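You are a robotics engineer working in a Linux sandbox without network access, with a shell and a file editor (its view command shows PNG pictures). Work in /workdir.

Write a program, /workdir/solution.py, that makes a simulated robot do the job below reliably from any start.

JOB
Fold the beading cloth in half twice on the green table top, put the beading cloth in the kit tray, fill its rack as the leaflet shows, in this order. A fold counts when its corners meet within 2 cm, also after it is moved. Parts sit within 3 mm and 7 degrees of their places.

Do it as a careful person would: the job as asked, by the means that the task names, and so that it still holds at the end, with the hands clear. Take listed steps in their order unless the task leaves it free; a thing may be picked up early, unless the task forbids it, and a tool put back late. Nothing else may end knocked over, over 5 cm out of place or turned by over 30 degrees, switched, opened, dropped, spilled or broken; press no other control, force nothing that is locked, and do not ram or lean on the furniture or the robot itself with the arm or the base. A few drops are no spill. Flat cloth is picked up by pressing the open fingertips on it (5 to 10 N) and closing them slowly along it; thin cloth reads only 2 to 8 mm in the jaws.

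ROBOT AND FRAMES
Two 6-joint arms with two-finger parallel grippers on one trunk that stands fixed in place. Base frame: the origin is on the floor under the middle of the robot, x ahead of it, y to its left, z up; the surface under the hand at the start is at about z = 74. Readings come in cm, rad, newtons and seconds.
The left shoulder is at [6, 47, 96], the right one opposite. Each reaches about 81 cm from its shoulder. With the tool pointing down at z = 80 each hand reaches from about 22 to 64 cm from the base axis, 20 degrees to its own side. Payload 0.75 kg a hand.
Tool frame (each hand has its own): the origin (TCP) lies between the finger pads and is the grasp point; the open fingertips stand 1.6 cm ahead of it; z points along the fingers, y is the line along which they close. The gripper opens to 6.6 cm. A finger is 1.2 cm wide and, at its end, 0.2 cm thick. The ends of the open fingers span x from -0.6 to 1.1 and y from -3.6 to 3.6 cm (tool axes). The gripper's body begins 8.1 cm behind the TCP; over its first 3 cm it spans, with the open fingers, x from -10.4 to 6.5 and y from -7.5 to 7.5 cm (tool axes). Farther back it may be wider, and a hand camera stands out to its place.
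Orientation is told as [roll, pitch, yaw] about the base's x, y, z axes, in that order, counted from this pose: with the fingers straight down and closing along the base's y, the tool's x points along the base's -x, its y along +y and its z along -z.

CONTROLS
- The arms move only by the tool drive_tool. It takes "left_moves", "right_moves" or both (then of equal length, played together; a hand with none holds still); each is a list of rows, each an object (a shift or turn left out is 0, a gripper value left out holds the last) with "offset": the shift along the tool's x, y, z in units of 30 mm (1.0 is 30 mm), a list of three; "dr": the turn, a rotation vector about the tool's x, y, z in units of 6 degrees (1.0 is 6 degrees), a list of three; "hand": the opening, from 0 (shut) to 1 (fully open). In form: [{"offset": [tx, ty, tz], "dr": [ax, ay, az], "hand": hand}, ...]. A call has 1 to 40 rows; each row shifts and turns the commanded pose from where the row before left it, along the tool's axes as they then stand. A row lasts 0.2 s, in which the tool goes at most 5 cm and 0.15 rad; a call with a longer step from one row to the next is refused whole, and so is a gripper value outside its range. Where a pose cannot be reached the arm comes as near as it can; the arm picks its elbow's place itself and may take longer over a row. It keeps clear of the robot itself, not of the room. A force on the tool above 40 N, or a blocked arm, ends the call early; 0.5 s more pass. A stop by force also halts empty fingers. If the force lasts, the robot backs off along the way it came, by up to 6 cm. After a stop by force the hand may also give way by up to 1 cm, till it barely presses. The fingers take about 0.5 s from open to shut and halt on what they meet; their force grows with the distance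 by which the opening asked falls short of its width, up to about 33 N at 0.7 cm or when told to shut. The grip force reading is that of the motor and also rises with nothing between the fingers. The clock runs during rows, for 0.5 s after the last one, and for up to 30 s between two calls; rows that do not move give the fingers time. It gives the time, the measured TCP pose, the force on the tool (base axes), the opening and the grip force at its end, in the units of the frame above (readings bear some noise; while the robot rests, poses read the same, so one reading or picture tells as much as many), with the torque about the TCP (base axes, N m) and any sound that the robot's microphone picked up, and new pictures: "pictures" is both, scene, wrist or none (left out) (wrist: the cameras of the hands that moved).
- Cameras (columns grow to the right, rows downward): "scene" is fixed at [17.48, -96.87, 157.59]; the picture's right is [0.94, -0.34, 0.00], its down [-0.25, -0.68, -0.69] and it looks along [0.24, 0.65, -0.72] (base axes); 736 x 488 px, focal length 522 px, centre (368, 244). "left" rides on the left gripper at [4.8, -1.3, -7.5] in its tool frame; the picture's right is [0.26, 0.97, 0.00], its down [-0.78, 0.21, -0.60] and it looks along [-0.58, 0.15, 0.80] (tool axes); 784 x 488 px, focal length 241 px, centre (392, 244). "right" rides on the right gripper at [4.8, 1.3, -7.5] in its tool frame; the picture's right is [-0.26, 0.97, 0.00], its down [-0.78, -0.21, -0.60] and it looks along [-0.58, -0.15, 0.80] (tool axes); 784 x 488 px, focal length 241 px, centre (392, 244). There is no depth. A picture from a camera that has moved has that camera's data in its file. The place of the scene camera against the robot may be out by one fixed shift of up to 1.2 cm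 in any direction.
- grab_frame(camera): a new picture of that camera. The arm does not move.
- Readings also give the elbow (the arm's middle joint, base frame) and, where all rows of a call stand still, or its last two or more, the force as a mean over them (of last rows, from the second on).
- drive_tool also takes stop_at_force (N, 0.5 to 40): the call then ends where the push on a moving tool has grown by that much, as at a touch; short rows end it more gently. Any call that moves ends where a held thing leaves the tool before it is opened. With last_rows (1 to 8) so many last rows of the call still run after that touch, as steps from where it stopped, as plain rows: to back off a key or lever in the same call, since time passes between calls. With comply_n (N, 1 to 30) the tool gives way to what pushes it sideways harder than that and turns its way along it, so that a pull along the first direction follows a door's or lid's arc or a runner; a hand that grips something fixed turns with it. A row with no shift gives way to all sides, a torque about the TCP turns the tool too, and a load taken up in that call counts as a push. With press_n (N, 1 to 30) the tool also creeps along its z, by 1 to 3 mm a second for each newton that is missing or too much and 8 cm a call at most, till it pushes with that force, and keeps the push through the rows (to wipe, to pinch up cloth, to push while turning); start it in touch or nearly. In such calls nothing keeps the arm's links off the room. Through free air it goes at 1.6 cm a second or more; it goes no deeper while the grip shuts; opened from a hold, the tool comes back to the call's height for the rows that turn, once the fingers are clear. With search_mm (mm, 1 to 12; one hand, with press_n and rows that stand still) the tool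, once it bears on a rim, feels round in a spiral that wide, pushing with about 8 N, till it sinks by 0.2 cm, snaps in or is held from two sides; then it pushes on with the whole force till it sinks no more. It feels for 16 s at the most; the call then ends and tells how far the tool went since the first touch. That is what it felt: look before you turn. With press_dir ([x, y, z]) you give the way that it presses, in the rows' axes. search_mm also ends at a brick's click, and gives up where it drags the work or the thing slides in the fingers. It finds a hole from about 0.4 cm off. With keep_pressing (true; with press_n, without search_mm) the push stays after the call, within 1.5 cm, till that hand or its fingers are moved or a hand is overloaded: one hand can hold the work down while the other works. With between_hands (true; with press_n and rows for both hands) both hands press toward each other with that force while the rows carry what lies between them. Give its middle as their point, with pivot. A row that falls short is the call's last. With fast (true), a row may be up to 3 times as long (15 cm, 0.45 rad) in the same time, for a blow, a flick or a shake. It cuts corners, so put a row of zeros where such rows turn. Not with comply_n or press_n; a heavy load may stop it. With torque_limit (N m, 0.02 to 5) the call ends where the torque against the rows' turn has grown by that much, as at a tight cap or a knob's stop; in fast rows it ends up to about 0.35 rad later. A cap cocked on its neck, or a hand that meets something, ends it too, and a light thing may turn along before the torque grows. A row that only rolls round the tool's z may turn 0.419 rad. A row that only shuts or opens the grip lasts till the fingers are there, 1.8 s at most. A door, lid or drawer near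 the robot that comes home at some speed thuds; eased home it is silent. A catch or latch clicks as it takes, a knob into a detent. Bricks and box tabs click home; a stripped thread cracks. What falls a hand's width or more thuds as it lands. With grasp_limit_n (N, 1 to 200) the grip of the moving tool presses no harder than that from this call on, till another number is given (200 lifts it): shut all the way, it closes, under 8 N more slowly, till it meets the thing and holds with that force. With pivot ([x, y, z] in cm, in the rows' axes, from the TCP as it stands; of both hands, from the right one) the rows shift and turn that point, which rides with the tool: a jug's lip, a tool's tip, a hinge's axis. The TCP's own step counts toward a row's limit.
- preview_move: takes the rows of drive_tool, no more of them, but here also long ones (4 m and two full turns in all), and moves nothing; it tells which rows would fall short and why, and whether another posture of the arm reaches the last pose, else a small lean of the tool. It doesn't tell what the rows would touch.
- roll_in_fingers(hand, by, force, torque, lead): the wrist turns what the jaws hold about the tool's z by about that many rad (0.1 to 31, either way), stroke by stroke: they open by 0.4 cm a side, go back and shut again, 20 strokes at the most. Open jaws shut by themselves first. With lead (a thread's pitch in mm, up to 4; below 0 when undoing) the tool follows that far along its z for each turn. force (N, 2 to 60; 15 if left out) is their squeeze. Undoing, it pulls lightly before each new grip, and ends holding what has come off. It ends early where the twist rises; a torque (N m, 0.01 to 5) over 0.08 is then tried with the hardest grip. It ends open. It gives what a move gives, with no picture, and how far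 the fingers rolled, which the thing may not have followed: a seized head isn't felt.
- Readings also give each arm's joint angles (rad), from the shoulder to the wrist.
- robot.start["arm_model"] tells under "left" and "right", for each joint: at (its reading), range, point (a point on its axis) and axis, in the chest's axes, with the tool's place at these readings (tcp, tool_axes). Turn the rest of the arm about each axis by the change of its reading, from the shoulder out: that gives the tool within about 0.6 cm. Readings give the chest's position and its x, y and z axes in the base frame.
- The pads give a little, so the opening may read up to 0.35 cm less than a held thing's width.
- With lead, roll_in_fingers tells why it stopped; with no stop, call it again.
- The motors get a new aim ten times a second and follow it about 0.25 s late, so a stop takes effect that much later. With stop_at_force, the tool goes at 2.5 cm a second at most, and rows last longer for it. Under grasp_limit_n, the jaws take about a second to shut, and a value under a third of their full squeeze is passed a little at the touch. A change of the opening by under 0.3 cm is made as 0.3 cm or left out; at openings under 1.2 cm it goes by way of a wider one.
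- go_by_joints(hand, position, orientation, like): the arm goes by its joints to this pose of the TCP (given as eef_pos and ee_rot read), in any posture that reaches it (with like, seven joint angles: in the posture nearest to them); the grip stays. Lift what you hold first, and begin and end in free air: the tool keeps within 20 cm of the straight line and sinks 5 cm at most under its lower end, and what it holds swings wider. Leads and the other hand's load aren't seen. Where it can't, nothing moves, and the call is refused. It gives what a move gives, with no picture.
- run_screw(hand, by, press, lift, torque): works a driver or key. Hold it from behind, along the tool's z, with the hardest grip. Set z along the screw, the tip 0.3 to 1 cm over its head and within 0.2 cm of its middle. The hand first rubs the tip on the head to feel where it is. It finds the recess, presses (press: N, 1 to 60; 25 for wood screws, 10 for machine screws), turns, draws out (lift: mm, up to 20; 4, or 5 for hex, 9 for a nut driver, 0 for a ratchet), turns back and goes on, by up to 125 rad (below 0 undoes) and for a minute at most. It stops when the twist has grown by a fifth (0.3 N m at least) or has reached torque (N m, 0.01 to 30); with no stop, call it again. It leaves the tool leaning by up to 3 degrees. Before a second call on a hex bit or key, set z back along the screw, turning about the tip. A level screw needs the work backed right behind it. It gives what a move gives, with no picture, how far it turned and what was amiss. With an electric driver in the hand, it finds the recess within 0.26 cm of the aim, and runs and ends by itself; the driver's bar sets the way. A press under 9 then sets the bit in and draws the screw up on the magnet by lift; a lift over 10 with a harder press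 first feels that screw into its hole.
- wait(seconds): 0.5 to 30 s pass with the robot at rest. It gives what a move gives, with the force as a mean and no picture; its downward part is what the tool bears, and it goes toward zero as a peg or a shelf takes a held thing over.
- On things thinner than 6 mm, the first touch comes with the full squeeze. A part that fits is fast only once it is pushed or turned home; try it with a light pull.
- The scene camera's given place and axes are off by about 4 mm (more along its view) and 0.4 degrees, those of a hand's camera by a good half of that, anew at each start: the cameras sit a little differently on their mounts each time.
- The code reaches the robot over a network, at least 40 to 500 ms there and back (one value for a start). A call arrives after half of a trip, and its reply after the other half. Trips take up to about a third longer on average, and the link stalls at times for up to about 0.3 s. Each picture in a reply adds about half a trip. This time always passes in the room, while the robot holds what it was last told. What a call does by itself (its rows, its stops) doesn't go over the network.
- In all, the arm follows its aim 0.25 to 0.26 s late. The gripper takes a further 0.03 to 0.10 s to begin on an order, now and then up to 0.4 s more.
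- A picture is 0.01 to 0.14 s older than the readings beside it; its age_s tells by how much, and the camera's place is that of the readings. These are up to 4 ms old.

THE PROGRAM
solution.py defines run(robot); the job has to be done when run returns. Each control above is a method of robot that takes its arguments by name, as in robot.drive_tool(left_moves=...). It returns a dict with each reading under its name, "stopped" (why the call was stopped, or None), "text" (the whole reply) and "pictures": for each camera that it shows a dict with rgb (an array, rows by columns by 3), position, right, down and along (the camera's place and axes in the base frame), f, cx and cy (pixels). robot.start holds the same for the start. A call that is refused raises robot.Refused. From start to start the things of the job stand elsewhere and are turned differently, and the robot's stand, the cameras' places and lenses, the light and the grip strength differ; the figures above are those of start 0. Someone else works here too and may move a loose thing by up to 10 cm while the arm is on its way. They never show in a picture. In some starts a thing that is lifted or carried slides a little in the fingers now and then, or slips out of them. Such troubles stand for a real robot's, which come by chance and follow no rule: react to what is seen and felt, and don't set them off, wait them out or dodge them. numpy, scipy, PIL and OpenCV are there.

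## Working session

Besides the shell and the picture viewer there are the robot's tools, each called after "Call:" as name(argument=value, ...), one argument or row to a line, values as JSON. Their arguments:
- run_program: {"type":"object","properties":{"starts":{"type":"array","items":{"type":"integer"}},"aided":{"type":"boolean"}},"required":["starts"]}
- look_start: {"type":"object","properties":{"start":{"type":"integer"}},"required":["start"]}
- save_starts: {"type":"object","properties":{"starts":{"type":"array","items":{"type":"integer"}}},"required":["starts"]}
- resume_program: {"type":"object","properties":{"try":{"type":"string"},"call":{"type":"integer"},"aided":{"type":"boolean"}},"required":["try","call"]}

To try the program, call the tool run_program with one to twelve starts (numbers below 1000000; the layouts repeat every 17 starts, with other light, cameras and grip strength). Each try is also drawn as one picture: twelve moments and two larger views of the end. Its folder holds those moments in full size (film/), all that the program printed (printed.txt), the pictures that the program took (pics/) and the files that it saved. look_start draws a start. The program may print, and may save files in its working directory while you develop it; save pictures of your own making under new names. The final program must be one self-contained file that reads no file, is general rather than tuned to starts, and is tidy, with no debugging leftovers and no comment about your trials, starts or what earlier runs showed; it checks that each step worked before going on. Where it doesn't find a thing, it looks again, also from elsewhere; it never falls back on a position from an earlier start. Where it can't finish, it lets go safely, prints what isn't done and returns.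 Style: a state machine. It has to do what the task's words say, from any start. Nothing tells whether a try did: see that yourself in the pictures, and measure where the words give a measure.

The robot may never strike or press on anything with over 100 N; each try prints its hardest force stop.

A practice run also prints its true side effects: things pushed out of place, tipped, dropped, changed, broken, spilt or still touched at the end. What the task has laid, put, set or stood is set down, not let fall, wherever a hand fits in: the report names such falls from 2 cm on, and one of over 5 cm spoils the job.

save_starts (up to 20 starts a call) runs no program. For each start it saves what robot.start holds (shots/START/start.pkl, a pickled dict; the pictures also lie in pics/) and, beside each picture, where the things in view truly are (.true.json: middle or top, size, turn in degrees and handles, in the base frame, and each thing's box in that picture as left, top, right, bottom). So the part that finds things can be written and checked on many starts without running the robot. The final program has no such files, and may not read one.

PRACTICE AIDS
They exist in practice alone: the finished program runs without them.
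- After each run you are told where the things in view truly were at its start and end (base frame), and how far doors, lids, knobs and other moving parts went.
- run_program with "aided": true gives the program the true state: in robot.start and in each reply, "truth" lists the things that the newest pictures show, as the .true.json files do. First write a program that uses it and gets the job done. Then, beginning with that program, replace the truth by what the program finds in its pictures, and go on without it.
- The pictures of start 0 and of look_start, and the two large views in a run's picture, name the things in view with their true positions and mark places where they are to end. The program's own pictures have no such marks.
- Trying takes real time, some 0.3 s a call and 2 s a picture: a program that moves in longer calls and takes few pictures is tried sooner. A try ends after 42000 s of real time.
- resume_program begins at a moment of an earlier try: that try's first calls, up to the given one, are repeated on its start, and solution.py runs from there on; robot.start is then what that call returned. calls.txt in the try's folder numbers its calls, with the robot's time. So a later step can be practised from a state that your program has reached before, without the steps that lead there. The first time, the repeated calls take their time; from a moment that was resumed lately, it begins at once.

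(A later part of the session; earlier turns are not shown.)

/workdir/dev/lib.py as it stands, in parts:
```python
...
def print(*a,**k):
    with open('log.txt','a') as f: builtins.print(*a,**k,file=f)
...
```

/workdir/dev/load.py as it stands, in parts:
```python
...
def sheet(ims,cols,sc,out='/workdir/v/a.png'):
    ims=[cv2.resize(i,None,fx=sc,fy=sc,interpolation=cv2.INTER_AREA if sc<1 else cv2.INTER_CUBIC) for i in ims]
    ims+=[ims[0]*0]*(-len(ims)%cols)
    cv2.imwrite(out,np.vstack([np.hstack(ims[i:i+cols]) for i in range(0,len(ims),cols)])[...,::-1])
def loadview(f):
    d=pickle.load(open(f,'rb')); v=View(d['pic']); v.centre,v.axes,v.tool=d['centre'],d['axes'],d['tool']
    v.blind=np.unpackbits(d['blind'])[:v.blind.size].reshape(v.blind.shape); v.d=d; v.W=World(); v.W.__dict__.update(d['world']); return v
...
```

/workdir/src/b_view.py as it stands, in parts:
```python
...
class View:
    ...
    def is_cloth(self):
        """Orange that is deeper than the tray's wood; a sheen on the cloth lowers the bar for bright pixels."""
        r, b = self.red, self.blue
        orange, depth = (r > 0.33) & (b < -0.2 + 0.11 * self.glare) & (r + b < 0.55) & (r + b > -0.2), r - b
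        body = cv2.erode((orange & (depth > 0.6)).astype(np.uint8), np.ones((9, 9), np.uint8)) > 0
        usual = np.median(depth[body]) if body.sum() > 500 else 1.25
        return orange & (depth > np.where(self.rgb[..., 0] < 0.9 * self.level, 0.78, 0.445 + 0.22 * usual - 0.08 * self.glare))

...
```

Call:
run_program(
  starts=[6007,6009,6010,6011,6013,6014,3025,3026,3027,3028,3029,3031],
  aided=true,
)

```text
start 6007: the program ran to its end; ended at 568 s after 247 calls; force stops 0; side effects: none; picture: runs/043_start6007/film.png
truly, at the start (base frame, cm): beading cloth middle [49.6, 0.8, 74.1], its own corners [[32.3, 16.8, 74.1], [33.8, -15.5, 74.1], [66.1, -14.5, 74.1], [64.5, 17.7, 74.1]], 100% lying open; green table top top [59.5, 3.0, 74.0], turned -90.0 degrees; kit tray top [55.0, -30.5, 74.5], turned -90.0 degrees; sample tube middle [60.6, 35.7, 77.2], turned -172.0 degrees; sample tube middle [32.8, 32.9, 77.2], turned -83.0 degrees; sample tube middle [41.4, 51.8, 77.2], turned -52.0 degrees; needle case middle [38.1, 35.2, 77.2], turned -90.0 degrees; thread bobbin middle [56.8, 44.3, 75.1], turned 25.0 degrees; thread bobbin middle [52.5, 27.3, 75.1], turned -8.0 degrees; beeswax cake middle [34.6, 40.2, 75.7], turned -114.0 degrees; kit tray middle [51.0, -30.5, 77.5], turned -90.0 degrees
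truly, at the end (base frame, cm): beading cloth middle [53.1, -31.0, 75.0], its own corners [[44.7, -23.9, 74.8], [44.4, -24.1, 74.9], [44.2, -24.7, 75.0], [45.1, -24.6, 74.6]], 27% lying open; green table top top [59.5, 3.0, 74.0], turned -90.0 degrees; kit tray top [55.0, -30.6, 74.5], turned -90.0 degrees; sample tube middle [38.4, -20.6, 77.8], turned 173.0 degrees; sample tube middle [38.4, -24.6, 77.8], turned -83.0 degrees; sample tube middle [38.4, -28.4, 77.8], turned -82.0 degrees; needle case middle [38.5, -32.0, 77.8], turned -103.0 degrees; thread bobbin middle [38.6, -35.8, 77.5], turned -5.0 degrees; thread bobbin middle [38.4, -35.8, 79.7], turned -9.0 degrees; beeswax cake middle [38.6, -40.1, 76.3], turned -127.0 degrees; kit tray middle [51.0, -30.6, 77.5], turned -90.0 degrees
The job is done.

start 6009: the program ran to its end; ended at 501 s after 244 calls; force stops 0; side effects: none; picture: runs/043_start6009/film.png
truly, at the start (base frame, cm): beading cloth middle [44.5, -3.1, 74.1], its own corners [[25.3, 10.8, 74.1], [30.6, -21.1, 74.1], [62.6, -16.4, 74.1], [57.2, 15.5, 74.1]], 100% lying open; green table top top [54.5, -2.0, 74.0], turned -90.0 degrees; kit tray top [50.0, -35.5, 74.5], turned -90.0 degrees; sample tube middle [35.0, 50.1, 77.2], turned 29.0 degrees; sample tube middle [27.0, 29.7, 77.2], turned 101.0 degrees; sample tube middle [38.7, 22.6, 77.2], turned -30.0 degrees; needle case middle [44.3, 35.8, 77.2], turned -113.0 degrees; thread bobbin middle [44.5, 44.1, 75.1], turned -5.0 degrees; thread bobbin middle [32.0, 31.2, 75.1], turned 139.0 degrees; beeswax cake middle [37.8, 35.9, 75.7], turned -123.0 degrees; kit tray middle [46.0, -35.5, 77.5], turned -90.0 degrees
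truly, at the end (base frame, cm): beading cloth middle [49.1, -36.0, 75.0], its own corners [[41.3, -27.9, 74.8], [41.2, -28.4, 74.9], [41.3, -28.6, 75.1], [41.7, -28.5, 74.6]], 27% lying open; green table top top [54.5, -2.0, 74.0], turned -90.0 degrees; kit tray top [50.0, -35.5, 74.5], turned -90.0 degrees; sample tube middle [33.5, -25.5, 77.8], turned 0.0 degrees; sample tube middle [33.4, -29.4, 77.8], turned 116.0 degrees; sample tube middle [33.5, -33.3, 77.8], turned -24.0 degrees; needle case middle [33.5, -36.9, 77.8], turned -127.0 degrees; thread bobbin middle [33.4, -40.7, 77.5], turned -34.0 degrees; thread bobbin middle [33.5, -40.7, 79.7], turned 147.0 degrees; beeswax cake middle [33.4, -45.0, 76.3], turned -132.0 degrees; kit tray middle [46.0, -35.5, 77.5], turned -90.0 degrees; leaflet middle [73.9, -37.5, 87.3], turned -92.0 degrees
The job is done.

start 6010: the program ran to its end; ended at 614 s after 267 calls; force stops 0; side effects: none; picture: runs/043_start6010/film.png
truly, at the start (base frame, cm): beading cloth middle [45.6, -4.1, 74.1], its own corners [[28.5, 12.1, 74.1], [29.6, -20.2, 74.1], [61.9, -19.6, 74.1], [60.8, 12.6, 74.1]], 100% lying open; green table top top [54.5, -2.0, 74.0], turned -90.0 degrees; kit tray top [50.0, -35.5, 74.5], turned -90.0 degrees; sample tube middle [45.8, 21.4, 77.2], turned 45.0 degrees; sample tube middle [60.5, 28.2, 77.2], turned -156.0 degrees; sample tube middle [44.8, 40.4, 77.2], turned -116.0 degrees; needle case middle [44.6, 35.2, 77.2], turned -120.0 degrees; thread bobbin middle [51.8, 51.7, 75.1], turned 119.0 degrees; thread bobbin middle [43.1, 28.7, 75.1], turned -154.0 degrees; beeswax cake middle [31.9, 41.1, 75.7], turned 45.0 degrees
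truly, at the end (base frame, cm): beading cloth middle [48.8, -35.0, 75.0], its own corners [[40.7, -27.1, 74.7], [40.8, -27.7, 74.9], [40.8, -28.3, 75.1], [41.2, -27.3, 74.6]], 28% lying open; green table top top [54.5, -2.0, 74.0], turned -90.0 degrees; kit tray top [50.1, -35.5, 74.5], turned -90.0 degrees; sample tube middle [33.5, -25.5, 77.8], turned 46.0 degrees; sample tube middle [33.6, -29.5, 77.8], turned -170.0 degrees; sample tube middle [33.6, -33.3, 77.8], turned -145.0 degrees; needle case middle [33.5, -37.0, 77.8], turned -135.0 degrees; thread bobbin middle [33.6, -40.8, 77.5], turned 92.0 degrees; thread bobbin middle [33.6, -40.9, 79.7], turned -151.0 degrees; beeswax cake middle [33.6, -45.0, 76.3], turned 29.0 degrees; kit tray middle [46.1, -35.5, 77.5], turned -90.0 degrees; leaflet middle [74.2, -33.6, 87.3], turned -88.0 degrees
The job is done.

start 6011: the program ran to its end; ended at 105 s after 41 calls; force stops 0; side effects: none; picture: runs/043_start6011/film.png
truly, at the start (base frame, cm): beading cloth middle [51.6, 9.9, 74.1], its own corners [[33.6, 25.4, 74.1], [36.2, -6.9, 74.1], [68.5, -4.9, 74.1], [65.9, 27.3, 74.1]], 100% lying open; green table top top [59.5, 8.0, 74.0], turned -90.0 degrees; kit tray top [55.0, -25.5, 74.5], turned -90.0 degrees; sample tube middle [44.2, 35.5, 77.2], turned 123.0 degrees; sample tube middle [41.8, 28.5, 77.2], turned 164.0 degrees; sample tube middle [56.7, 31.7, 77.2], turned -134.0 degrees; needle case middle [33.1, 35.3, 77.2], turned -56.0 degrees; thread bobbin middle [35.2, 27.9, 75.1], turned 140.0 degrees; thread bobbin middle [59.7, 55.6, 75.1], turned 47.0 degrees; beeswax cake middle [36.7, 45.4, 75.7], turned -88.0 degrees; kit tray middle [51.0, -25.5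, 77.5], turned -90.0 degrees
truly, at the end (base frame, cm): beading cloth middle [49.7, 10.4, 74.1], its own corners [[31.4, 25.2, 74.1], [35.5, -6.8, 74.1], [67.0, -4.0, 74.1], [63.1, 28.1, 74.1]], 100% lying open; green table top top [59.5, 8.0, 74.0], turned -90.0 degrees; kit tray top [55.0, -25.5, 74.5], turned -90.0 degrees; sample tube middle [41.8, 28.5, 77.2], turned 164.0 degrees; sample tube middle [56.7, 31.7, 77.2], turned -134.0 degrees; needle case middle [33.1, 35.3, 77.2], turned -56.0 degrees; thread bobbin middle [35.2, 27.9, 75.1], turned 140.0 degrees; thread bobbin middle [59.7, 55.6, 75.1], turned 47.0 degrees; beeswax cake middle [36.7, 45.4, 75.7], turned -88.0 degrees; kit tray middle [51.0, -25.5, 77.5], turned -90.0 degrees
Stopping: the step 'first fold' keeps failing.
Not done: fold the cloth twice with its corners together, put the cloth in the tray, put the red tube in the rack, put the green tube in the rack, put the blue tube in the rack, put the needle case in the rack, put the purple bobbin in the rack, put the black bobbin in the rack, put the wax in the rack.

start 6013: the program ran to its end; ended at 569 s after 240 calls; force stops 0; side effects: none; picture: runs/043_start6013/film.png
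truly, at the start (base frame, cm): beading cloth middle [38.5, -6.9, 74.1], its own corners [[20.7, 8.8, 74.1], [22.9, -23.5, 74.1], [55.2, -21.9, 74.1], [53.0, 10.3, 74.1]], 100% lying open; green table top top [49.5, -7.0, 74.0], turned -90.0 degrees; kit tray top [45.0, -40.5, 74.5], turned -90.0 degrees; sample tube middle [52.0, 35.1, 77.2], turned 145.0 degrees; sample tube middle [37.5, 31.7, 77.2], turned -78.0 degrees; sample tube middle [56.3, 22.1, 77.2], turned -84.0 degrees; needle case middle [26.5, 13.1, 77.2], turned -75.0 degrees; thread bobbin middle [36.5, 18.6, 75.1], turned 109.0 degrees; thread bobbin middle [37.9, 14.0, 75.1], turned 4.0 degrees; beeswax cake middle [45.7, 24.8, 75.7], turned 29.0 degrees; kit tray middle [41.0, -40.5, 77.5], turned -90.0 degrees
truly, at the end (base frame, cm): beading cloth middle [44.1, -39.8, 75.0], its own corners [[35.8, -32.1, 74.8], [35.9, -32.5, 75.0], [35.9, -33.4, 75.2], [36.3, -32.7, 74.6]], 27% lying open; green table top top [49.5, -7.0, 74.0], turned -90.0 degrees; kit tray top [45.0, -40.5, 74.5], turned -90.0 degrees; sample tube middle [28.6, -30.7, 77.8], turned 129.0 degrees; sample tube middle [28.5, -34.5, 77.8], turned -80.0 degrees; sample tube middle [28.6, -38.4, 77.8], turned -84.0 degrees; needle case middle [28.6, -42.1, 77.8], turned -22.0 degrees; thread bobbin middle [28.6, -45.9, 77.5], turned 123.0 degrees; thread bobbin middle [28.5, -45.9, 79.7], turned 19.0 degrees; beeswax cake middle [28.6, -50.1, 76.3], turned 32.0 degrees; kit tray middle [41.0, -40.5, 77.5], turned -90.0 degrees; leaflet middle [69.3, -39.0, 87.3], turned -91.0 degrees
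The job is done.

start 6014: the program ran to its end; ended at 611 s after 240 calls; force stops 0; side effects: none; picture: runs/043_start6014/film.png
truly, at the start (base frame, cm): beading cloth middle [46.6, 9.9, 74.1], its own corners [[28.6, 25.4, 74.1], [31.2, -6.9, 74.1], [63.5, -4.9, 74.1], [60.9, 27.3, 74.1]], 100% lying open; green table top top [54.5, 8.0, 74.0], turned -90.0 degrees; kit tray top [50.0, -25.5, 74.5], turned -90.0 degrees; sample tube middle [63.4, 32.3, 77.2], turned -65.0 degrees; sample tube middle [36.7, 34.4, 77.2], turned 143.0 degrees; sample tube middle [28.7, 40.2, 77.2], turned -104.0 degrees; needle case middle [35.3, 43.7, 77.2], turned -66.0 degrees; thread bobbin middle [43.2, 38.9, 75.1], turned -78.0 degrees; thread bobbin middle [30.2, 34.4, 75.1], turned 158.0 degrees; beeswax cake middle [59.2, 39.1, 75.7], turned -39.0 degrees; kit tray middle [46.0, -25.5, 77.5], turned -90.0 degrees
truly, at the end (base frame, cm): beading cloth middle [49.0, -26.6, 75.0], its own corners [[41.4, -18.6, 74.8], [40.9, -19.0, 74.9], [41.0, -19.3, 75.1], [41.8, -19.1, 74.6]], 27% lying open; green table top top [54.5, 8.0, 74.0], turned -90.0 degrees; kit tray top [50.0, -25.8, 74.5], turned -90.0 degrees; sample tube middle [33.4, -15.8, 77.8], turned -79.0 degrees; sample tube middle [33.4, -19.9, 77.8], turned 143.0 degrees; sample tube middle [33.4, -23.7, 77.8], turned -123.0 degrees; needle case middle [33.5, -27.4, 77.8], turned -101.0 degrees; thread bobbin middle [33.5, -31.0, 77.5], turned -92.0 degrees; thread bobbin middle [33.4, -31.1, 79.7], turned 159.0 degrees; beeswax cake middle [33.4, -35.3, 76.3], turned -54.0 degrees; kit tray middle [46.0, -25.8, 77.5], turned -90.0 degrees; leaflet middle [74.5, -28.5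, 87.3], turned -89.0 degrees
The job is done.

start 3025: the program ran to its end; ended at 693 s after 261 calls; force stops 0; side effects: none; picture: runs/043_start3025/film.png
truly, at the start (base frame, cm): beading cloth middle [40.2, 5.6, 74.1], its own corners [[23.6, 22.4, 74.1], [23.6, -9.9, 74.1], [55.9, -10.5, 74.1], [55.9, 21.8, 74.1]], 100% lying open; green table top top [49.5, 3.0, 74.0], turned -90.0 degrees; kit tray top [45.0, -30.5, 74.5], turned -90.0 degrees; sample tube middle [30.8, 23.7, 77.2], turned -73.0 degrees; sample tube middle [32.5, 41.9, 77.2], turned 15.0 degrees; sample tube middle [29.0, 32.2, 77.2], turned 11.0 degrees; needle case middle [26.1, 36.3, 77.2], turned -105.0 degrees; thread bobbin middle [46.3, 28.8, 75.1], turned 165.0 degrees; thread bobbin middle [49.0, 47.4, 75.1], turned 49.0 degrees; beeswax cake middle [37.5, 50.8, 75.7], turned -109.0 degrees; kit tray middle [41.0, -30.5, 77.5], turned -90.0 degrees
truly, at the end (base frame, cm): beading cloth middle [43.7, -30.9, 75.0], its own corners [[35.6, -23.0, 74.8], [35.8, -23.2, 74.9], [35.9, -23.7, 75.1], [36.2, -23.5, 74.6]], 27% lying open; green table top top [49.5, 3.0, 74.0], turned -90.0 degrees; kit tray top [45.0, -30.5, 74.5], turned -90.0 degrees; sample tube middle [28.5, -20.7, 77.8], turned -59.0 degrees; sample tube middle [28.5, -24.6, 77.8], turned 1.0 degrees; sample tube middle [28.4, -28.4, 77.8], turned 16.0 degrees; needle case middle [28.5, -32.2, 77.8], turned 37.0 degrees; thread bobbin middle [28.5, -35.9, 77.5], turned 165.0 degrees; thread bobbin middle [28.5, -35.8, 79.7], turned 25.0 degrees; beeswax cake middle [28.6, -40.2, 76.3], turned 157.0 degrees; kit tray middle [41.0, -30.5, 77.5], turned -90.0 degrees; leaflet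 middle [69.9, -32.0, 87.3], turned -90.0 degrees
The job is done.

start 3026: the program ran to its end; ended at 213 s after 94 calls; force stops 0; side effects: none; picture: runs/043_start3026/film.png
truly, at the start (base frame, cm): beading cloth middle [44.0, -3.5, 74.1], its own corners [[25.8, 11.6, 74.1], [28.9, -20.6, 74.1], [61.1, -18.0, 74.1], [58.0, 14.2, 74.1]], 100% lying open; green table top top [54.5, -2.0, 74.0], turned -90.0 degrees; kit tray top [50.0, -35.5, 74.5], turned -90.0 degrees; sample tube middle [43.9, 29.5, 77.2], turned -24.0 degrees; sample tube middle [60.3, 28.6, 77.2], turned 61.0 degrees; sample tube middle [33.1, 22.4, 77.2], turned 148.0 degrees; needle case middle [43.4, 19.3, 77.2], turned -96.0 degrees; thread bobbin middle [27.0, 18.9, 75.1], turned 99.0 degrees; thread bobbin middle [48.9, 23.3, 75.1], turned 152.0 degrees; beeswax cake middle [55.8, 21.7, 75.7], turned -166.0 degrees; kit tray middle [46.0, -35.5, 77.5], turned -90.0 degrees
truly, at the end (base frame, cm): beading cloth middle [48.4, -35.3, 75.0], its own corners [[40.0, -27.7, 74.8], [40.1, -28.2, 74.9], [40.2, -28.8, 75.2], [40.4, -28.1, 74.6]], 27% lying open; green table top top [54.5, -2.0, 74.0], turned -90.0 degrees; kit tray top [50.0, -35.5, 74.5], turned -90.0 degrees; sample tube middle [33.5, -25.5, 77.8], turned -22.0 degrees; sample tube middle [55.6, 21.8, 78.5], turned -19.0 degrees; sample tube middle [33.1, 22.4, 77.2], turned 148.0 degrees; needle case middle [43.4, 19.3, 77.2], turned -96.0 degrees; thread bobbin middle [27.0, 18.9, 75.1], turned 99.0 degrees; thread bobbin middle [48.9, 23.3, 75.1], turned 152.0 degrees; beeswax cake middle [55.8, 21.7, 75.7], turned -167.0 degrees; kit tray middle [46.0, -35.5, 77.5], turned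 -90.0 degrees; leaflet middle [74.0, -37.3, 87.3], turned -91.0 degrees
Stopping: the step 'search' keeps failing.
Not done: put the green tube in the rack, put the blue tube in the rack, put the needle case in the rack, put the purple bobbin in the rack, put the black bobbin in the rack, put the wax in the rack.

start 3027: the program ran to its end; ended at 665 s after 272 calls; force stops 0; side effects: none; picture: runs/043_start3027/film.png
truly, at the start (base frame, cm): beading cloth middle [43.1, -0.8, 74.1], its own corners [[25.3, 14.8, 74.1], [27.6, -17.5, 74.1], [59.9, -15.7, 74.1], [57.5, 16.5, 74.1]], 100% lying open; green table top top [54.5, -2.0, 74.0], turned -90.0 degrees; kit tray top [50.0, -35.5, 74.5], turned -90.0 degrees; sample tube middle [45.4, 28.0, 77.2], turned -21.0 degrees; sample tube middle [46.6, 37.7, 77.2], turned -137.0 degrees; sample tube middle [60.1, 34.9, 77.2], turned 57.0 degrees; needle case middle [29.8, 27.4, 77.2], turned -75.0 degrees; thread bobbin middle [39.8, 34.6, 75.1], turned -140.0 degrees; thread bobbin middle [30.2, 40.5, 75.1], turned 169.0 degrees; beeswax cake middle [35.4, 22.7, 75.7], turned -44.0 degrees; kit tray middle [46.0, -35.5, 77.5], turned -90.0 degrees
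truly, at the end (base frame, cm): beading cloth middle [48.7, -36.0, 75.0], its own corners [[40.6, -28.3, 74.8], [40.9, -28.3, 74.9], [40.9, -28.7, 75.1], [41.0, -28.9, 74.6]], 27% lying open; green table top top [54.5, -2.0, 74.0], turned -90.0 degrees; kit tray top [50.0, -35.5, 74.5], turned -90.0 degrees; sample tube middle [33.5, -25.5, 77.8], turned -19.0 degrees; sample tube middle [33.5, -29.4, 77.8], turned -154.0 degrees; sample tube middle [33.4, -33.3, 77.8], turned -90.0 degrees; needle case middle [33.6, -36.9, 77.8], turned -107.0 degrees; thread bobbin middle [33.5, -40.6, 77.5], turned -155.0 degrees; thread bobbin middle [33.5, -40.7, 79.7], turned 154.0 degrees; beeswax cake middle [33.6, -45.0, 76.3], turned -29.0 degrees; kit tray middle [46.0, -35.5, 77.5], turned -90.0 degrees
The job is done.

start 3028: the program ran to its end; ended at 685 s after 268 calls; force stops 0; side effects: none; picture: runs/043_start3028/film.png
truly, at the start (base frame, cm): beading cloth middle [38.9, 1.9, 74.1], its own corners [[21.8, 18.2, 74.1], [22.9, -14.2, 74.1], [55.2, -13.7, 74.1], [54.1, 18.6, 74.1]], 100% lying open; green table top top [49.5, 3.0, 74.0], turned -90.0 degrees; kit tray top [45.0, -30.5, 74.5], turned -90.0 degrees; sample tube middle [32.9, 26.0, 77.2], turned 72.0 degrees; sample tube middle [52.4, 30.8, 77.2], turned -77.0 degrees; sample tube middle [32.3, 40.4, 77.2], turned -54.0 degrees; needle case middle [37.2, 35.8, 77.2], turned -64.0 degrees; thread bobbin middle [37.5, 29.0, 75.1], turned 85.0 degrees; thread bobbin middle [44.9, 41.6, 75.1], turned 65.0 degrees; beeswax cake middle [36.6, 55.4, 75.7], turned 62.0 degrees; kit tray middle [41.0, -30.5, 77.5], turned -90.0 degrees
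truly, at the end (base frame, cm): beading cloth middle [43.9, -31.0, 75.0], its own corners [[35.8, -23.1, 74.8], [36.2, -23.2, 74.9], [36.3, -23.7, 75.1], [36.3, -23.7, 74.6]], 28% lying open; green table top top [49.5, 3.0, 74.0], turned -90.0 degrees; kit tray top [45.0, -30.5, 74.5], turned -90.0 degrees; sample tube middle [28.6, -20.5, 77.8], turned 125.0 degrees; sample tube middle [28.4, -24.3, 77.8], turned -91.0 degrees; sample tube middle [28.5, -28.2, 77.8], turned -67.0 degrees; needle case middle [28.5, -31.9, 77.8], turned -64.0 degrees; thread bobbin middle [28.5, -35.6, 77.5], turned 170.0 degrees; thread bobbin middle [28.5, -35.6, 79.7], turned 33.0 degrees; beeswax cake middle [28.4, -40.0, 76.3], turned 18.0 degrees; kit tray middle [41.0, -30.5, 77.5], turned -90.0 degrees; leaflet middle [69.4, -31.2, 87.3], turned -91.0 degrees
The job is done.

start 3029: the program ran to its end; ended at 593 s after 286 calls; force stops 0; side effects: none; picture: runs/043_start3029/film.png
truly, at the start (base frame, cm): beading cloth middle [45.4, -3.2, 74.1], its own corners [[26.7, 11.4, 74.1], [30.9, -20.7, 74.1], [63.0, -17.2, 74.1], [58.8, 14.9, 74.1]], 100% lying open; green table top top [54.5, -2.0, 74.0], turned -90.0 degrees; kit tray top [50.0, -35.5, 74.5], turned -90.0 degrees; sample tube middle [42.2, 32.1, 77.2], turned 40.0 degrees; sample tube middle [35.0, 19.2, 77.2], turned -174.0 degrees; sample tube middle [40.8, 19.1, 77.2], turned 44.0 degrees; needle case middle [33.6, 35.0, 77.2], turned -117.0 degrees; thread bobbin middle [35.0, 44.6, 75.1], turned 138.0 degrees; thread bobbin middle [48.4, 41.5, 75.1], turned -67.0 degrees; beeswax cake middle [30.6, 26.5, 75.7], turned -24.0 degrees; kit tray middle [46.0, -35.5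, 77.5], turned -90.0 degrees
truly, at the end (base frame, cm): beading cloth middle [48.8, -36.1, 75.0], its own corners [[40.6, -28.5, 74.8], [40.8, -28.6, 74.9], [40.8, -29.0, 75.1], [41.0, -29.0, 74.6]], 26% lying open; kit tray top [50.1, -35.5, 74.5], turned -90.0 degrees; sample tube middle [33.5, -25.5, 77.8], turned 25.0 degrees; sample tube middle [33.6, -29.5, 77.8], turned -160.0 degrees; sample tube middle [33.5, -33.3, 77.8], turned 59.0 degrees; needle case middle [33.6, -37.0, 77.8], turned -58.0 degrees; thread bobbin middle [33.6, -40.8, 77.5], turned 109.0 degrees; thread bobbin middle [33.5, -40.8, 79.7], turned -97.0 degrees; beeswax cake middle [33.6, -45.1, 76.3], turned -64.0 degrees; kit tray middle [46.1, -35.5, 77.5], turned -90.0 degrees
The job is done.

start 3031: the program ran to its end; ended at 784 s after 333 calls; force stops 0; side effects: none; picture: runs/043_start3031/film.png
truly, at the start (base frame, cm): beading cloth middle [44.7, -4.2, 74.1], its own corners [[28.2, 12.7, 74.1], [28.1, -19.7, 74.1], [60.4, -20.3, 74.1], [60.5, 11.9, 74.1]], 100% lying open; green table top top [54.5, -2.0, 74.0], turned -90.0 degrees; kit tray top [50.0, -35.5, 74.5], turned -90.0 degrees; sample tube middle [61.6, 25.1, 77.2], turned -39.0 degrees; sample tube middle [36.2, 20.5, 77.2], turned -32.0 degrees; sample tube middle [34.7, 45.3, 77.2], turned -157.0 degrees; needle case middle [44.9, 35.3, 77.2], turned -100.0 degrees; thread bobbin middle [27.2, 17.8, 75.1], turned -12.0 degrees; thread bobbin middle [55.8, 37.7, 75.1], turned -144.0 degrees; beeswax cake middle [32.0, 28.9, 75.7], turned 170.0 degrees; kit tray middle [46.0, -35.5, 77.5], turned -90.0 degrees
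truly, at the end (base frame, cm): beading cloth middle [48.6, -35.8, 75.0], its own corners [[40.1, -28.3, 74.8], [40.4, -28.7, 74.9], [40.5, -29.2, 75.1], [40.6, -28.8, 74.6]], 27% lying open; green table top top [54.5, -2.0, 74.0], turned -90.0 degrees; kit tray top [50.0, -35.5, 74.5], turned -90.0 degrees; sample tube middle [33.5, -25.5, 77.8], turned -55.0 degrees; sample tube middle [33.5, -29.4, 77.8], turned -20.0 degrees; sample tube middle [33.5, -33.3, 77.8], turned -4.0 degrees; needle case middle [33.5, -37.0, 77.8], turned 54.0 degrees; thread bobbin middle [33.5, -40.8, 77.5], turned 15.0 degrees; thread bobbin middle [33.5, -40.8, 79.7], turned -158.0 degrees; beeswax cake middle [33.4, -45.1, 76.3], turned 170.0 degrees; kit tray middle [46.0, -35.5, 77.5], turned -90.0 degrees; leaflet middle [74.2, -27.9, 87.3], turned -90.0 degrees
The job is done.
```

```bash
cd /workdir; grep -v -E "view |settle" runs/043_start6011/log.txt | cut -c1-210 | head -70
```

```text
STATE CALIBRATE 
  [1] t0.8 w2 n1 l [39.4  35.34 99.52] 0.29 F-1.6 T0.09 o6.6 g0.0 r [ 28.7   -1.87 103.17] -1.09 F-1.4 T-0.05 o6.6 g0.1 pictures 
STATE FIND_TRAY 
  [2] t4.5 w7 n11 l [32.89 20.32 95.86] 0.53 F-0.4 T-0.02 o6.6 g0.1 r [ 27.91 -26.84  96.01] 0.57 F0.2 T0.07 o6.6 g0.1 pictures 
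tray score 226 [ 36.15 -26.48   0.06]
tray score 131 [34.3  13.08  0.06]
tray score 128 [ 56.45 -18.79   0.02]
tray score 117 [ 69.9  -20.22   0.34]
tray score 83 [33.71 24.61 -0.43]
table [58.88  7.07 -0.01] tray [ 35.82 -26.58   0.05]
STATE FIRST_FOLD 
  [3] t9.1 w11 n14 l [49.62 23.02 87.62] -0.15 F0.3 T0.01 o4.2 g0.1 r [52.68 -5.31 87.51] 0.84 F0.8 T0.08 o4.2 g0.1 pictures 
own left [33.16 24.63 74.1 ] [65.38 27.21 74.1 ] [ True  True] [49.43 24.   74.1 ]
own right [66.98 -4.96 74.1 ] [36.71 -2.83 74.1 ] [ True False] [51.83 -4.14 74.1 ]
  [4] t10.4 w13 n2 l [49.47 23.86 87.05] -0.65 F-1.4 T0.05 o4.2 g0.1 r [51.67 -4.8  86.28] 1.17 F-2.4 T0.05 o4.2 g0.0 pictures 
own left [65.36 27.29 74.1 ] [33.24 24.24 74.1 ] [ True  True] [49.47 23.95 74.1 ]
own right [67.   -4.83 74.1 ] [36.53 -3.87 74.1 ] [ True False] [51.73 -5.4  74.1 ]
  [5] t11.8 w15 n2 l [49.45 23.74 86.87] -0.47 F-1.6 T0.10 o4.2 g0.0 r [51.61 -6.16 86.22] 1.18 F-2.9 T0.08 o4.2 g0.0 pictures 
own left [65.36 27.29 74.1 ] [33.26 24.03 74.1 ] [ True  True] [49.49 23.83 74.1 ]
own right [66.93 -4.93 74.1 ] [36.5  -6.18 74.1 ] [ True False] [51.72 -5.62 74.1 ]
  [6] t13.2 w17 n2 l [49.42 23.63 86.86] -0.54 F-1.6 T0.03 o4.2 g0.0 r [51.54 -6.57 86.15] 1.42 F-3.5 T0.07 o4.2 g0.0 pictures 
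own left [65.39 27.31 74.1 ] [33.32 23.96 74.1 ] [ True  True] [49.54 23.81 74.1 ]
own right [66.97 -4.96 74.1 ] [36.51 -6.94 74.1 ] [ True False] [51.72 -5.6  74.1 ]
  [7] t15.9 w19 n9 l [50.07 24.03 77.26] 0.61 F3.9 T0.07 o4.2 g0.0 r [51.39 -5.7  76.73] 0.63 F2.2 T-0.08 o4.2 g0.2 
  [8] t17.5 w20 n5 l [49.45 23.84 76.62] -0.29 F1.6 T-0.05 o4.2 g0.1 r [51.54 -6.06 76.11] 0.32 F0.2 T0.04 o4.2 g0.0 
  [9] t19.1 w21 n5 r [51.66 -6.2  76.29] 0.14 F-1.9 T-0.10 o4.2 g0.0 
  [10] t21.0 w26 n5 l [49.51 23.78 75.61] -0.05 F7.6 T0.11 o4.2 g0.1 r [52.04 -5.83 75.86] -0.34 F3.4 T0.09 o4.2 g0.0 press_n press_dir 
  [11] t22.8 w35 n6 l [49.59 23.79 75.6 ] 0.23 F10.4 T0.13 o4.2 g0.1 r [52.51 -5.35 75.18] -0.99 F9.3 T-0.30 o4.22 g0.5 press_n press_dir comply_n 
  [12] t26.0 w53 n13 l [49.73 23.74 75.61] 0.52 F8.5 T0.06 o0.3 g5.9 r [52.69 -5.02 75.13] -1.59 F9.3 T-0.11 o0.33 g4.1 press_n press_dir pictures 
EVEN left 28.1 0.7
EVEN right 24.9 0.3
  [13] t30.3 w75 n16 l [49.81 23.78 75.63] 0.87 F8.9 T0.35 o6.55 g0.1 r [53.21 -5.11 75.24] -2.13 F9.2 T-0.41 o6.53 g0.0 press_n press_dir 
  [14] t31.7 w81 n4 l [48.96 24.16 81.51] -1.64 F-4.0 T-0.08 o6.6 g0.1 r [52.23 -5.8  79.75] 0.97 F-4.4 T0.03 o6.58 g0.2 
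STATE INSPECT_CLOTH 
  [15] t35.5 w85 n16 l [35.58 27.03 98.27] 0.99 F1.4 T0.02 o0.0 g15.3 r [35.19 -7.27 99.36] 0.01 F-3.7 T-0.12 o0.0 g15.7 pictures 
CLOTH 0 [31.82 33.29] 2.3 0.7 956 [50.2 10.5 74.1] [51.33  9.93 74.1 ] [1 1 1 1]
look0 TRUE [[33.6, 25.7, 74.1], [36.2, -6.5, 74.1], [67.6, -4.5, 74.1], [63.8, 27.6, 74.1]] 75.2 0.99
STATE FLATTEN 
  [16] t38.5 w87 n10 l [36.41 22.43 77.53] -14.79 F2.8 T-0.12 o0.0 g15.8 r [37.23 -2.42 93.56] 1.00 F-0.4 T0.08 o0.0 g15.4 
  [17] t40.3 w89 n6 l [36.44 22.45 76.25] -14.79 F2.6 T-0.11 o0.0 g15.6 press_n press_dir 
  [18] t42.1 w94 n6 l [33.04 21.74 75.52] -16.02 F5.2 T-0.08 o0.0 g15.6 press_n press_dir 
  [19] t45.3 w98 n13 l [30.58 28.67 95.35] 0.95 F0.5 T0.09 o0.0 g16.1 
STATE INSPECT_CLOTH 
  [20] t47.0 w101 n5 l [33.41 27.44 98.4 ] 1.50 F-1.8 T0.01 o0.0 g15.3 r [34.27 -6.48 99.62] 0.54 F2.0 T-0.10 o0.0 g16.3 pictures 
CLOTH 0 [33.11 33.47] -0.1 0.4 1012 [49.24 11.11 74.1 ] [50.2 10.5 74.1] [1 1 1 1]
look0 TRUE [[31.4, 25.2, 74.1], [35.5, -6.8, 74.1], [67.0, -4.0, 74.1], [63.1, 28.1, 74.1]] 74.5 1.0
STATE FIRST_FOLD 
  [21] t51.2 w105 n16 l [46.08 25.25 86.84] -1.53 F1.4 T0.01 o4.17 g0.1 r [51.36 -4.61 89.36] -1.43 F-0.2 T0.09 o4.2 g0.1 pictures 
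own left [31.04 24.35 74.1 ] [62.53 28.3  74.1 ] [ True  True] [47.04 24.27 74.1 ]
own right [68.98 -3.24 74.1 ] [35.36 -3.64 74.1 ] [ True False] [52.18 -4.01 74.1 ]
  [22] t52.7 w107 n3 l [46.24 24.61 86.74] -0.99 F-0.1 T-0.07 o4.17 g0.0 r [52.35 -4.53 89.51] -1.67 F0.2 T0.11 o4.2 g0.1 pictures 
own left [31.03 24.31 74.1 ] [62.57 28.28 74.1 ] [ True  True] [47.06 24.25 74.1 ]
own right [69.21 -3.12 74.1 ] [35.51 -1.42 74.1 ] [ True False] [52.4  -1.47 74.1 ]
  [23] t54.3 w110 n3 l [46.35 24.47 86.78] -1.19 F1.1 T0.03 o4.17 g0.2 r [52.38 -2.32 89.09] -1.03 F0.9 T-0.11 o4.2 g0.1 pictures 
own left [31.03 24.38 74.1 ] [62.57 28.28 74.1 ] [ True  True] [47.07 24.17 74.1 ]
own right [69.53  0.74 74.1 ] [35.03  4.79 74.1 ] [False False] [52.46  4.28 74.1 ]
  [24] t55.8 w112 n3 l [46.35 24.43 86.74] -1.14 F0.2 T-0.10 o4.17 g0.1 r [52.86  2.18 88.95] -1.91 F1.8 T0.03 o4.2 g0.1 pictures 
own left [31.07 24.43 74.1 ] [62.51 28.22 74.1 ] [ True  True] [47.05 24.15 74.1 ]
own right [68.96  8.53 74.1 ] [34.61 12.13 74.1 ] [False False] [51.94 11.82 74.1 ]
SHORT left [ 0.29 -0.17 -8.88] [-1.   -0.66  5.59] [0.531, 0.508, 0.0, 1.534, -0.052, 1.068, -0.859] t: 56.9 left_eef_pos: [47.11, 23.89, 85.72] left_ee_rot: [0.052, 0.014, -1.414] left_wrist_force: [0.9, -1.0,
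SHORT right [ -0.86   8.01 -13.22] [0.49 2.47 7.62] [0.592, 1.227, 0.0, 0.426, 0.998, 1.236, -1.463] t: 56.9 left_eef_pos: [47.11, 23.89, 85.72] left_ee_rot: [0.052, 0.014, -1.414] left_wrist_force: [0.9, -1.0,
  [25] t56.9 w113 n10 l [46.71 24.22 85.64] -0.65 F2.6 T0.03 o4.17 g0.0 r [52.92  2.22 88.95] -1.96 F1.4 T-0.08 o4.2 g0.1 
EVENT the left arm fell short
STATE RECOVER 
  [26] t57.9 w114 n2 l [46.71 24.22 85.6 ] -0.53 F3.2 T0.03 o4.17 g0.1 
  [27] t58.7 w114 n1 l [46.72 24.22 85.57] -0.59 F2.7 T0.04 o4.17 g0.1 
  [28] t59.7 w115 n2 r [52.91  2.24 88.9 ] -1.90 F1.2 T-0.09 o4.2 g0.0 
  [29] t60.5 w116 n1 r [52.9   2.24 88.88] -1.84 F2.1 T-0.08 o4.2 g0.1 
STATE INSPECT_CLOTH 
  [30] t64.9 w120 n19 l [33.36 27.99 98.53] 0.36 F0.4 T0.12 o0.0 g16.1 r [33.21 -6.4  98.85] 0.26 F-2.8 T-0.05 o0.0 g15.1 pictures 
```

View /workdir/runs/043_start6011/film.png

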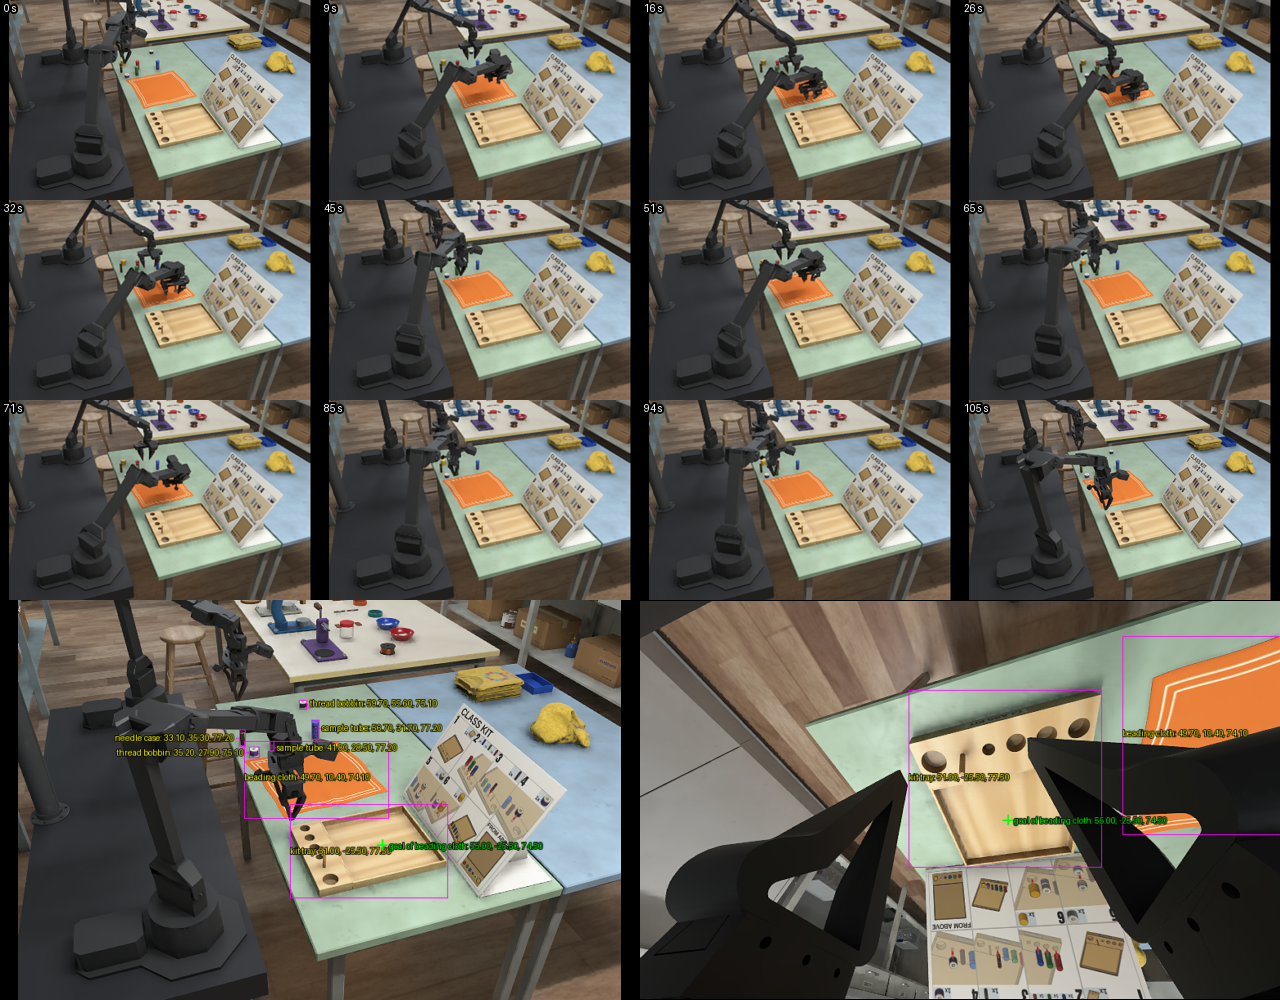

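```bash
cd /workdir && cat > t57.py <<'E'
exec(open('dev/load.py').read())
ims=[]
for c in (3,6,12,21):
    v=loadview(f'runs/043_start6011/v{c:03d}_right.pkl'); im=v.rgb.astype(np.uint8).copy(); m=v.is_cloth()
    e=cv2.morphologyEx(m.astype(np.uint8),cv2.MORPH_GRADIENT,np.ones((3,3),np.uint8))>0; im[e]=(0,0,255); ims.append(im)
    print(c,v.tool[0],np.degrees(np.arccos(-v.tool[1][2,2])),v.tool[1][:,2])
sheet(ims,2,.8)
E
python3 t57.py; grep -v -E "view |settle" runs/043_start6011/log.txt | cut -c1-170 | sed -n '71,110p' | grep -E "own right|STATE|CLOTH|EVEN"; grep -E "^own right|^EVEN" runs/043_start6014/log.txt runs/042_start3022/log.txt runs/043_start6007/log.txt | cut -c1-150
```

```text
3 [52.73 -5.25 87.5 ] 32.52410527178142 [-0.07  0.53 -0.84]
6 [51.53 -6.55 86.15] 21.965438606975212 [-0.05  0.37 -0.93]
12 [52.69 -5.02 75.13] 17.705236813161044 [ 0.01  0.3  -0.95]
21 [51.32 -4.62 89.33] 28.250152153742768 [-0.05  0.47 -0.88]
CLOTH 0 [33.12 34.37] -0.2 -0.1 1025 [49.21 11.44 74.1 ] [49.24 11.11 74.1 ] [1 1 1 1]
STATE FIRST_FOLD 
own right [70.3  -2.55 74.1 ] [34.99 -4.22 74.1 ] [ True False] [52.66 -3.65 74.1 ]
own right [71.23 -2.01 74.1 ] [35.   -1.52 74.1 ] [ True False] [53.11 -2.03 74.1 ]
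STATE INSPECT_CLOTH 
CLOTH 0 [33.12 35.2 ] -0.3 -0.1 1038 [49.14 11.64 74.1 ] [49.21 11.44 74.1 ] [1 1 1 1]
STATE FIRST_FOLD 
STATE INSPECT_CLOTH 
CLOTH 0 [33.1  35.52] -0.1 -0.3 1038 [48.98 11.7  74.1 ] [49.14 11.64 74.1 ] [1 1 1 1]
STATE FIRST_FOLD 
STATE INSPECT_CLOTH 
CLOTH 0 [33.21 35.81] 0.1 -0.4 1039 [48.94 11.72 74.1 ] [48.98 11.7  74.1 ] [1 1 1 1]
STATE FIRST_FOLD 
STATE INSPECT_CLOTH 
CLOTH 0 [33.22 35.81] 0.3 -0.5 1039 [48.86 11.74 74.1 ] [48.94 11.72 74.1 ] [1 1 1 1]
STATE FIRST_FOLD 
runs/043_start6014/log.txt:own right [31.04 -7.2  74.1 ] [63.15 -4.67 74.1 ] [ True  True] [47.02 -5.02 74.1 ]
runs/043_start6014/log.txt:EVEN left 28.1 0.5
runs/043_start6014/log.txt:EVEN right 28.5 -0.1
runs/042_start3022/log.txt:own right [31.14 -7.18 74.1 ] [63.34 -4.61 74.1 ] [ True  True] [47.16 -4.93 74.1 ]
runs/042_start3022/log.txt:EVEN left 28.0 0.2
runs/042_start3022/log.txt:EVEN right 28.5 -0.3
runs/043_start6007/log.txt:own right [ 65.76 -14.31  74.1 ] [ 33.45 -15.19  74.1 ] [ True  True] [ 49.58 -13.82  74.1 ]
runs/043_start6007/log.txt:EVEN left 28.2 0.4
runs/043_start6007/log.txt:EVEN right 28.7 -0.3
```

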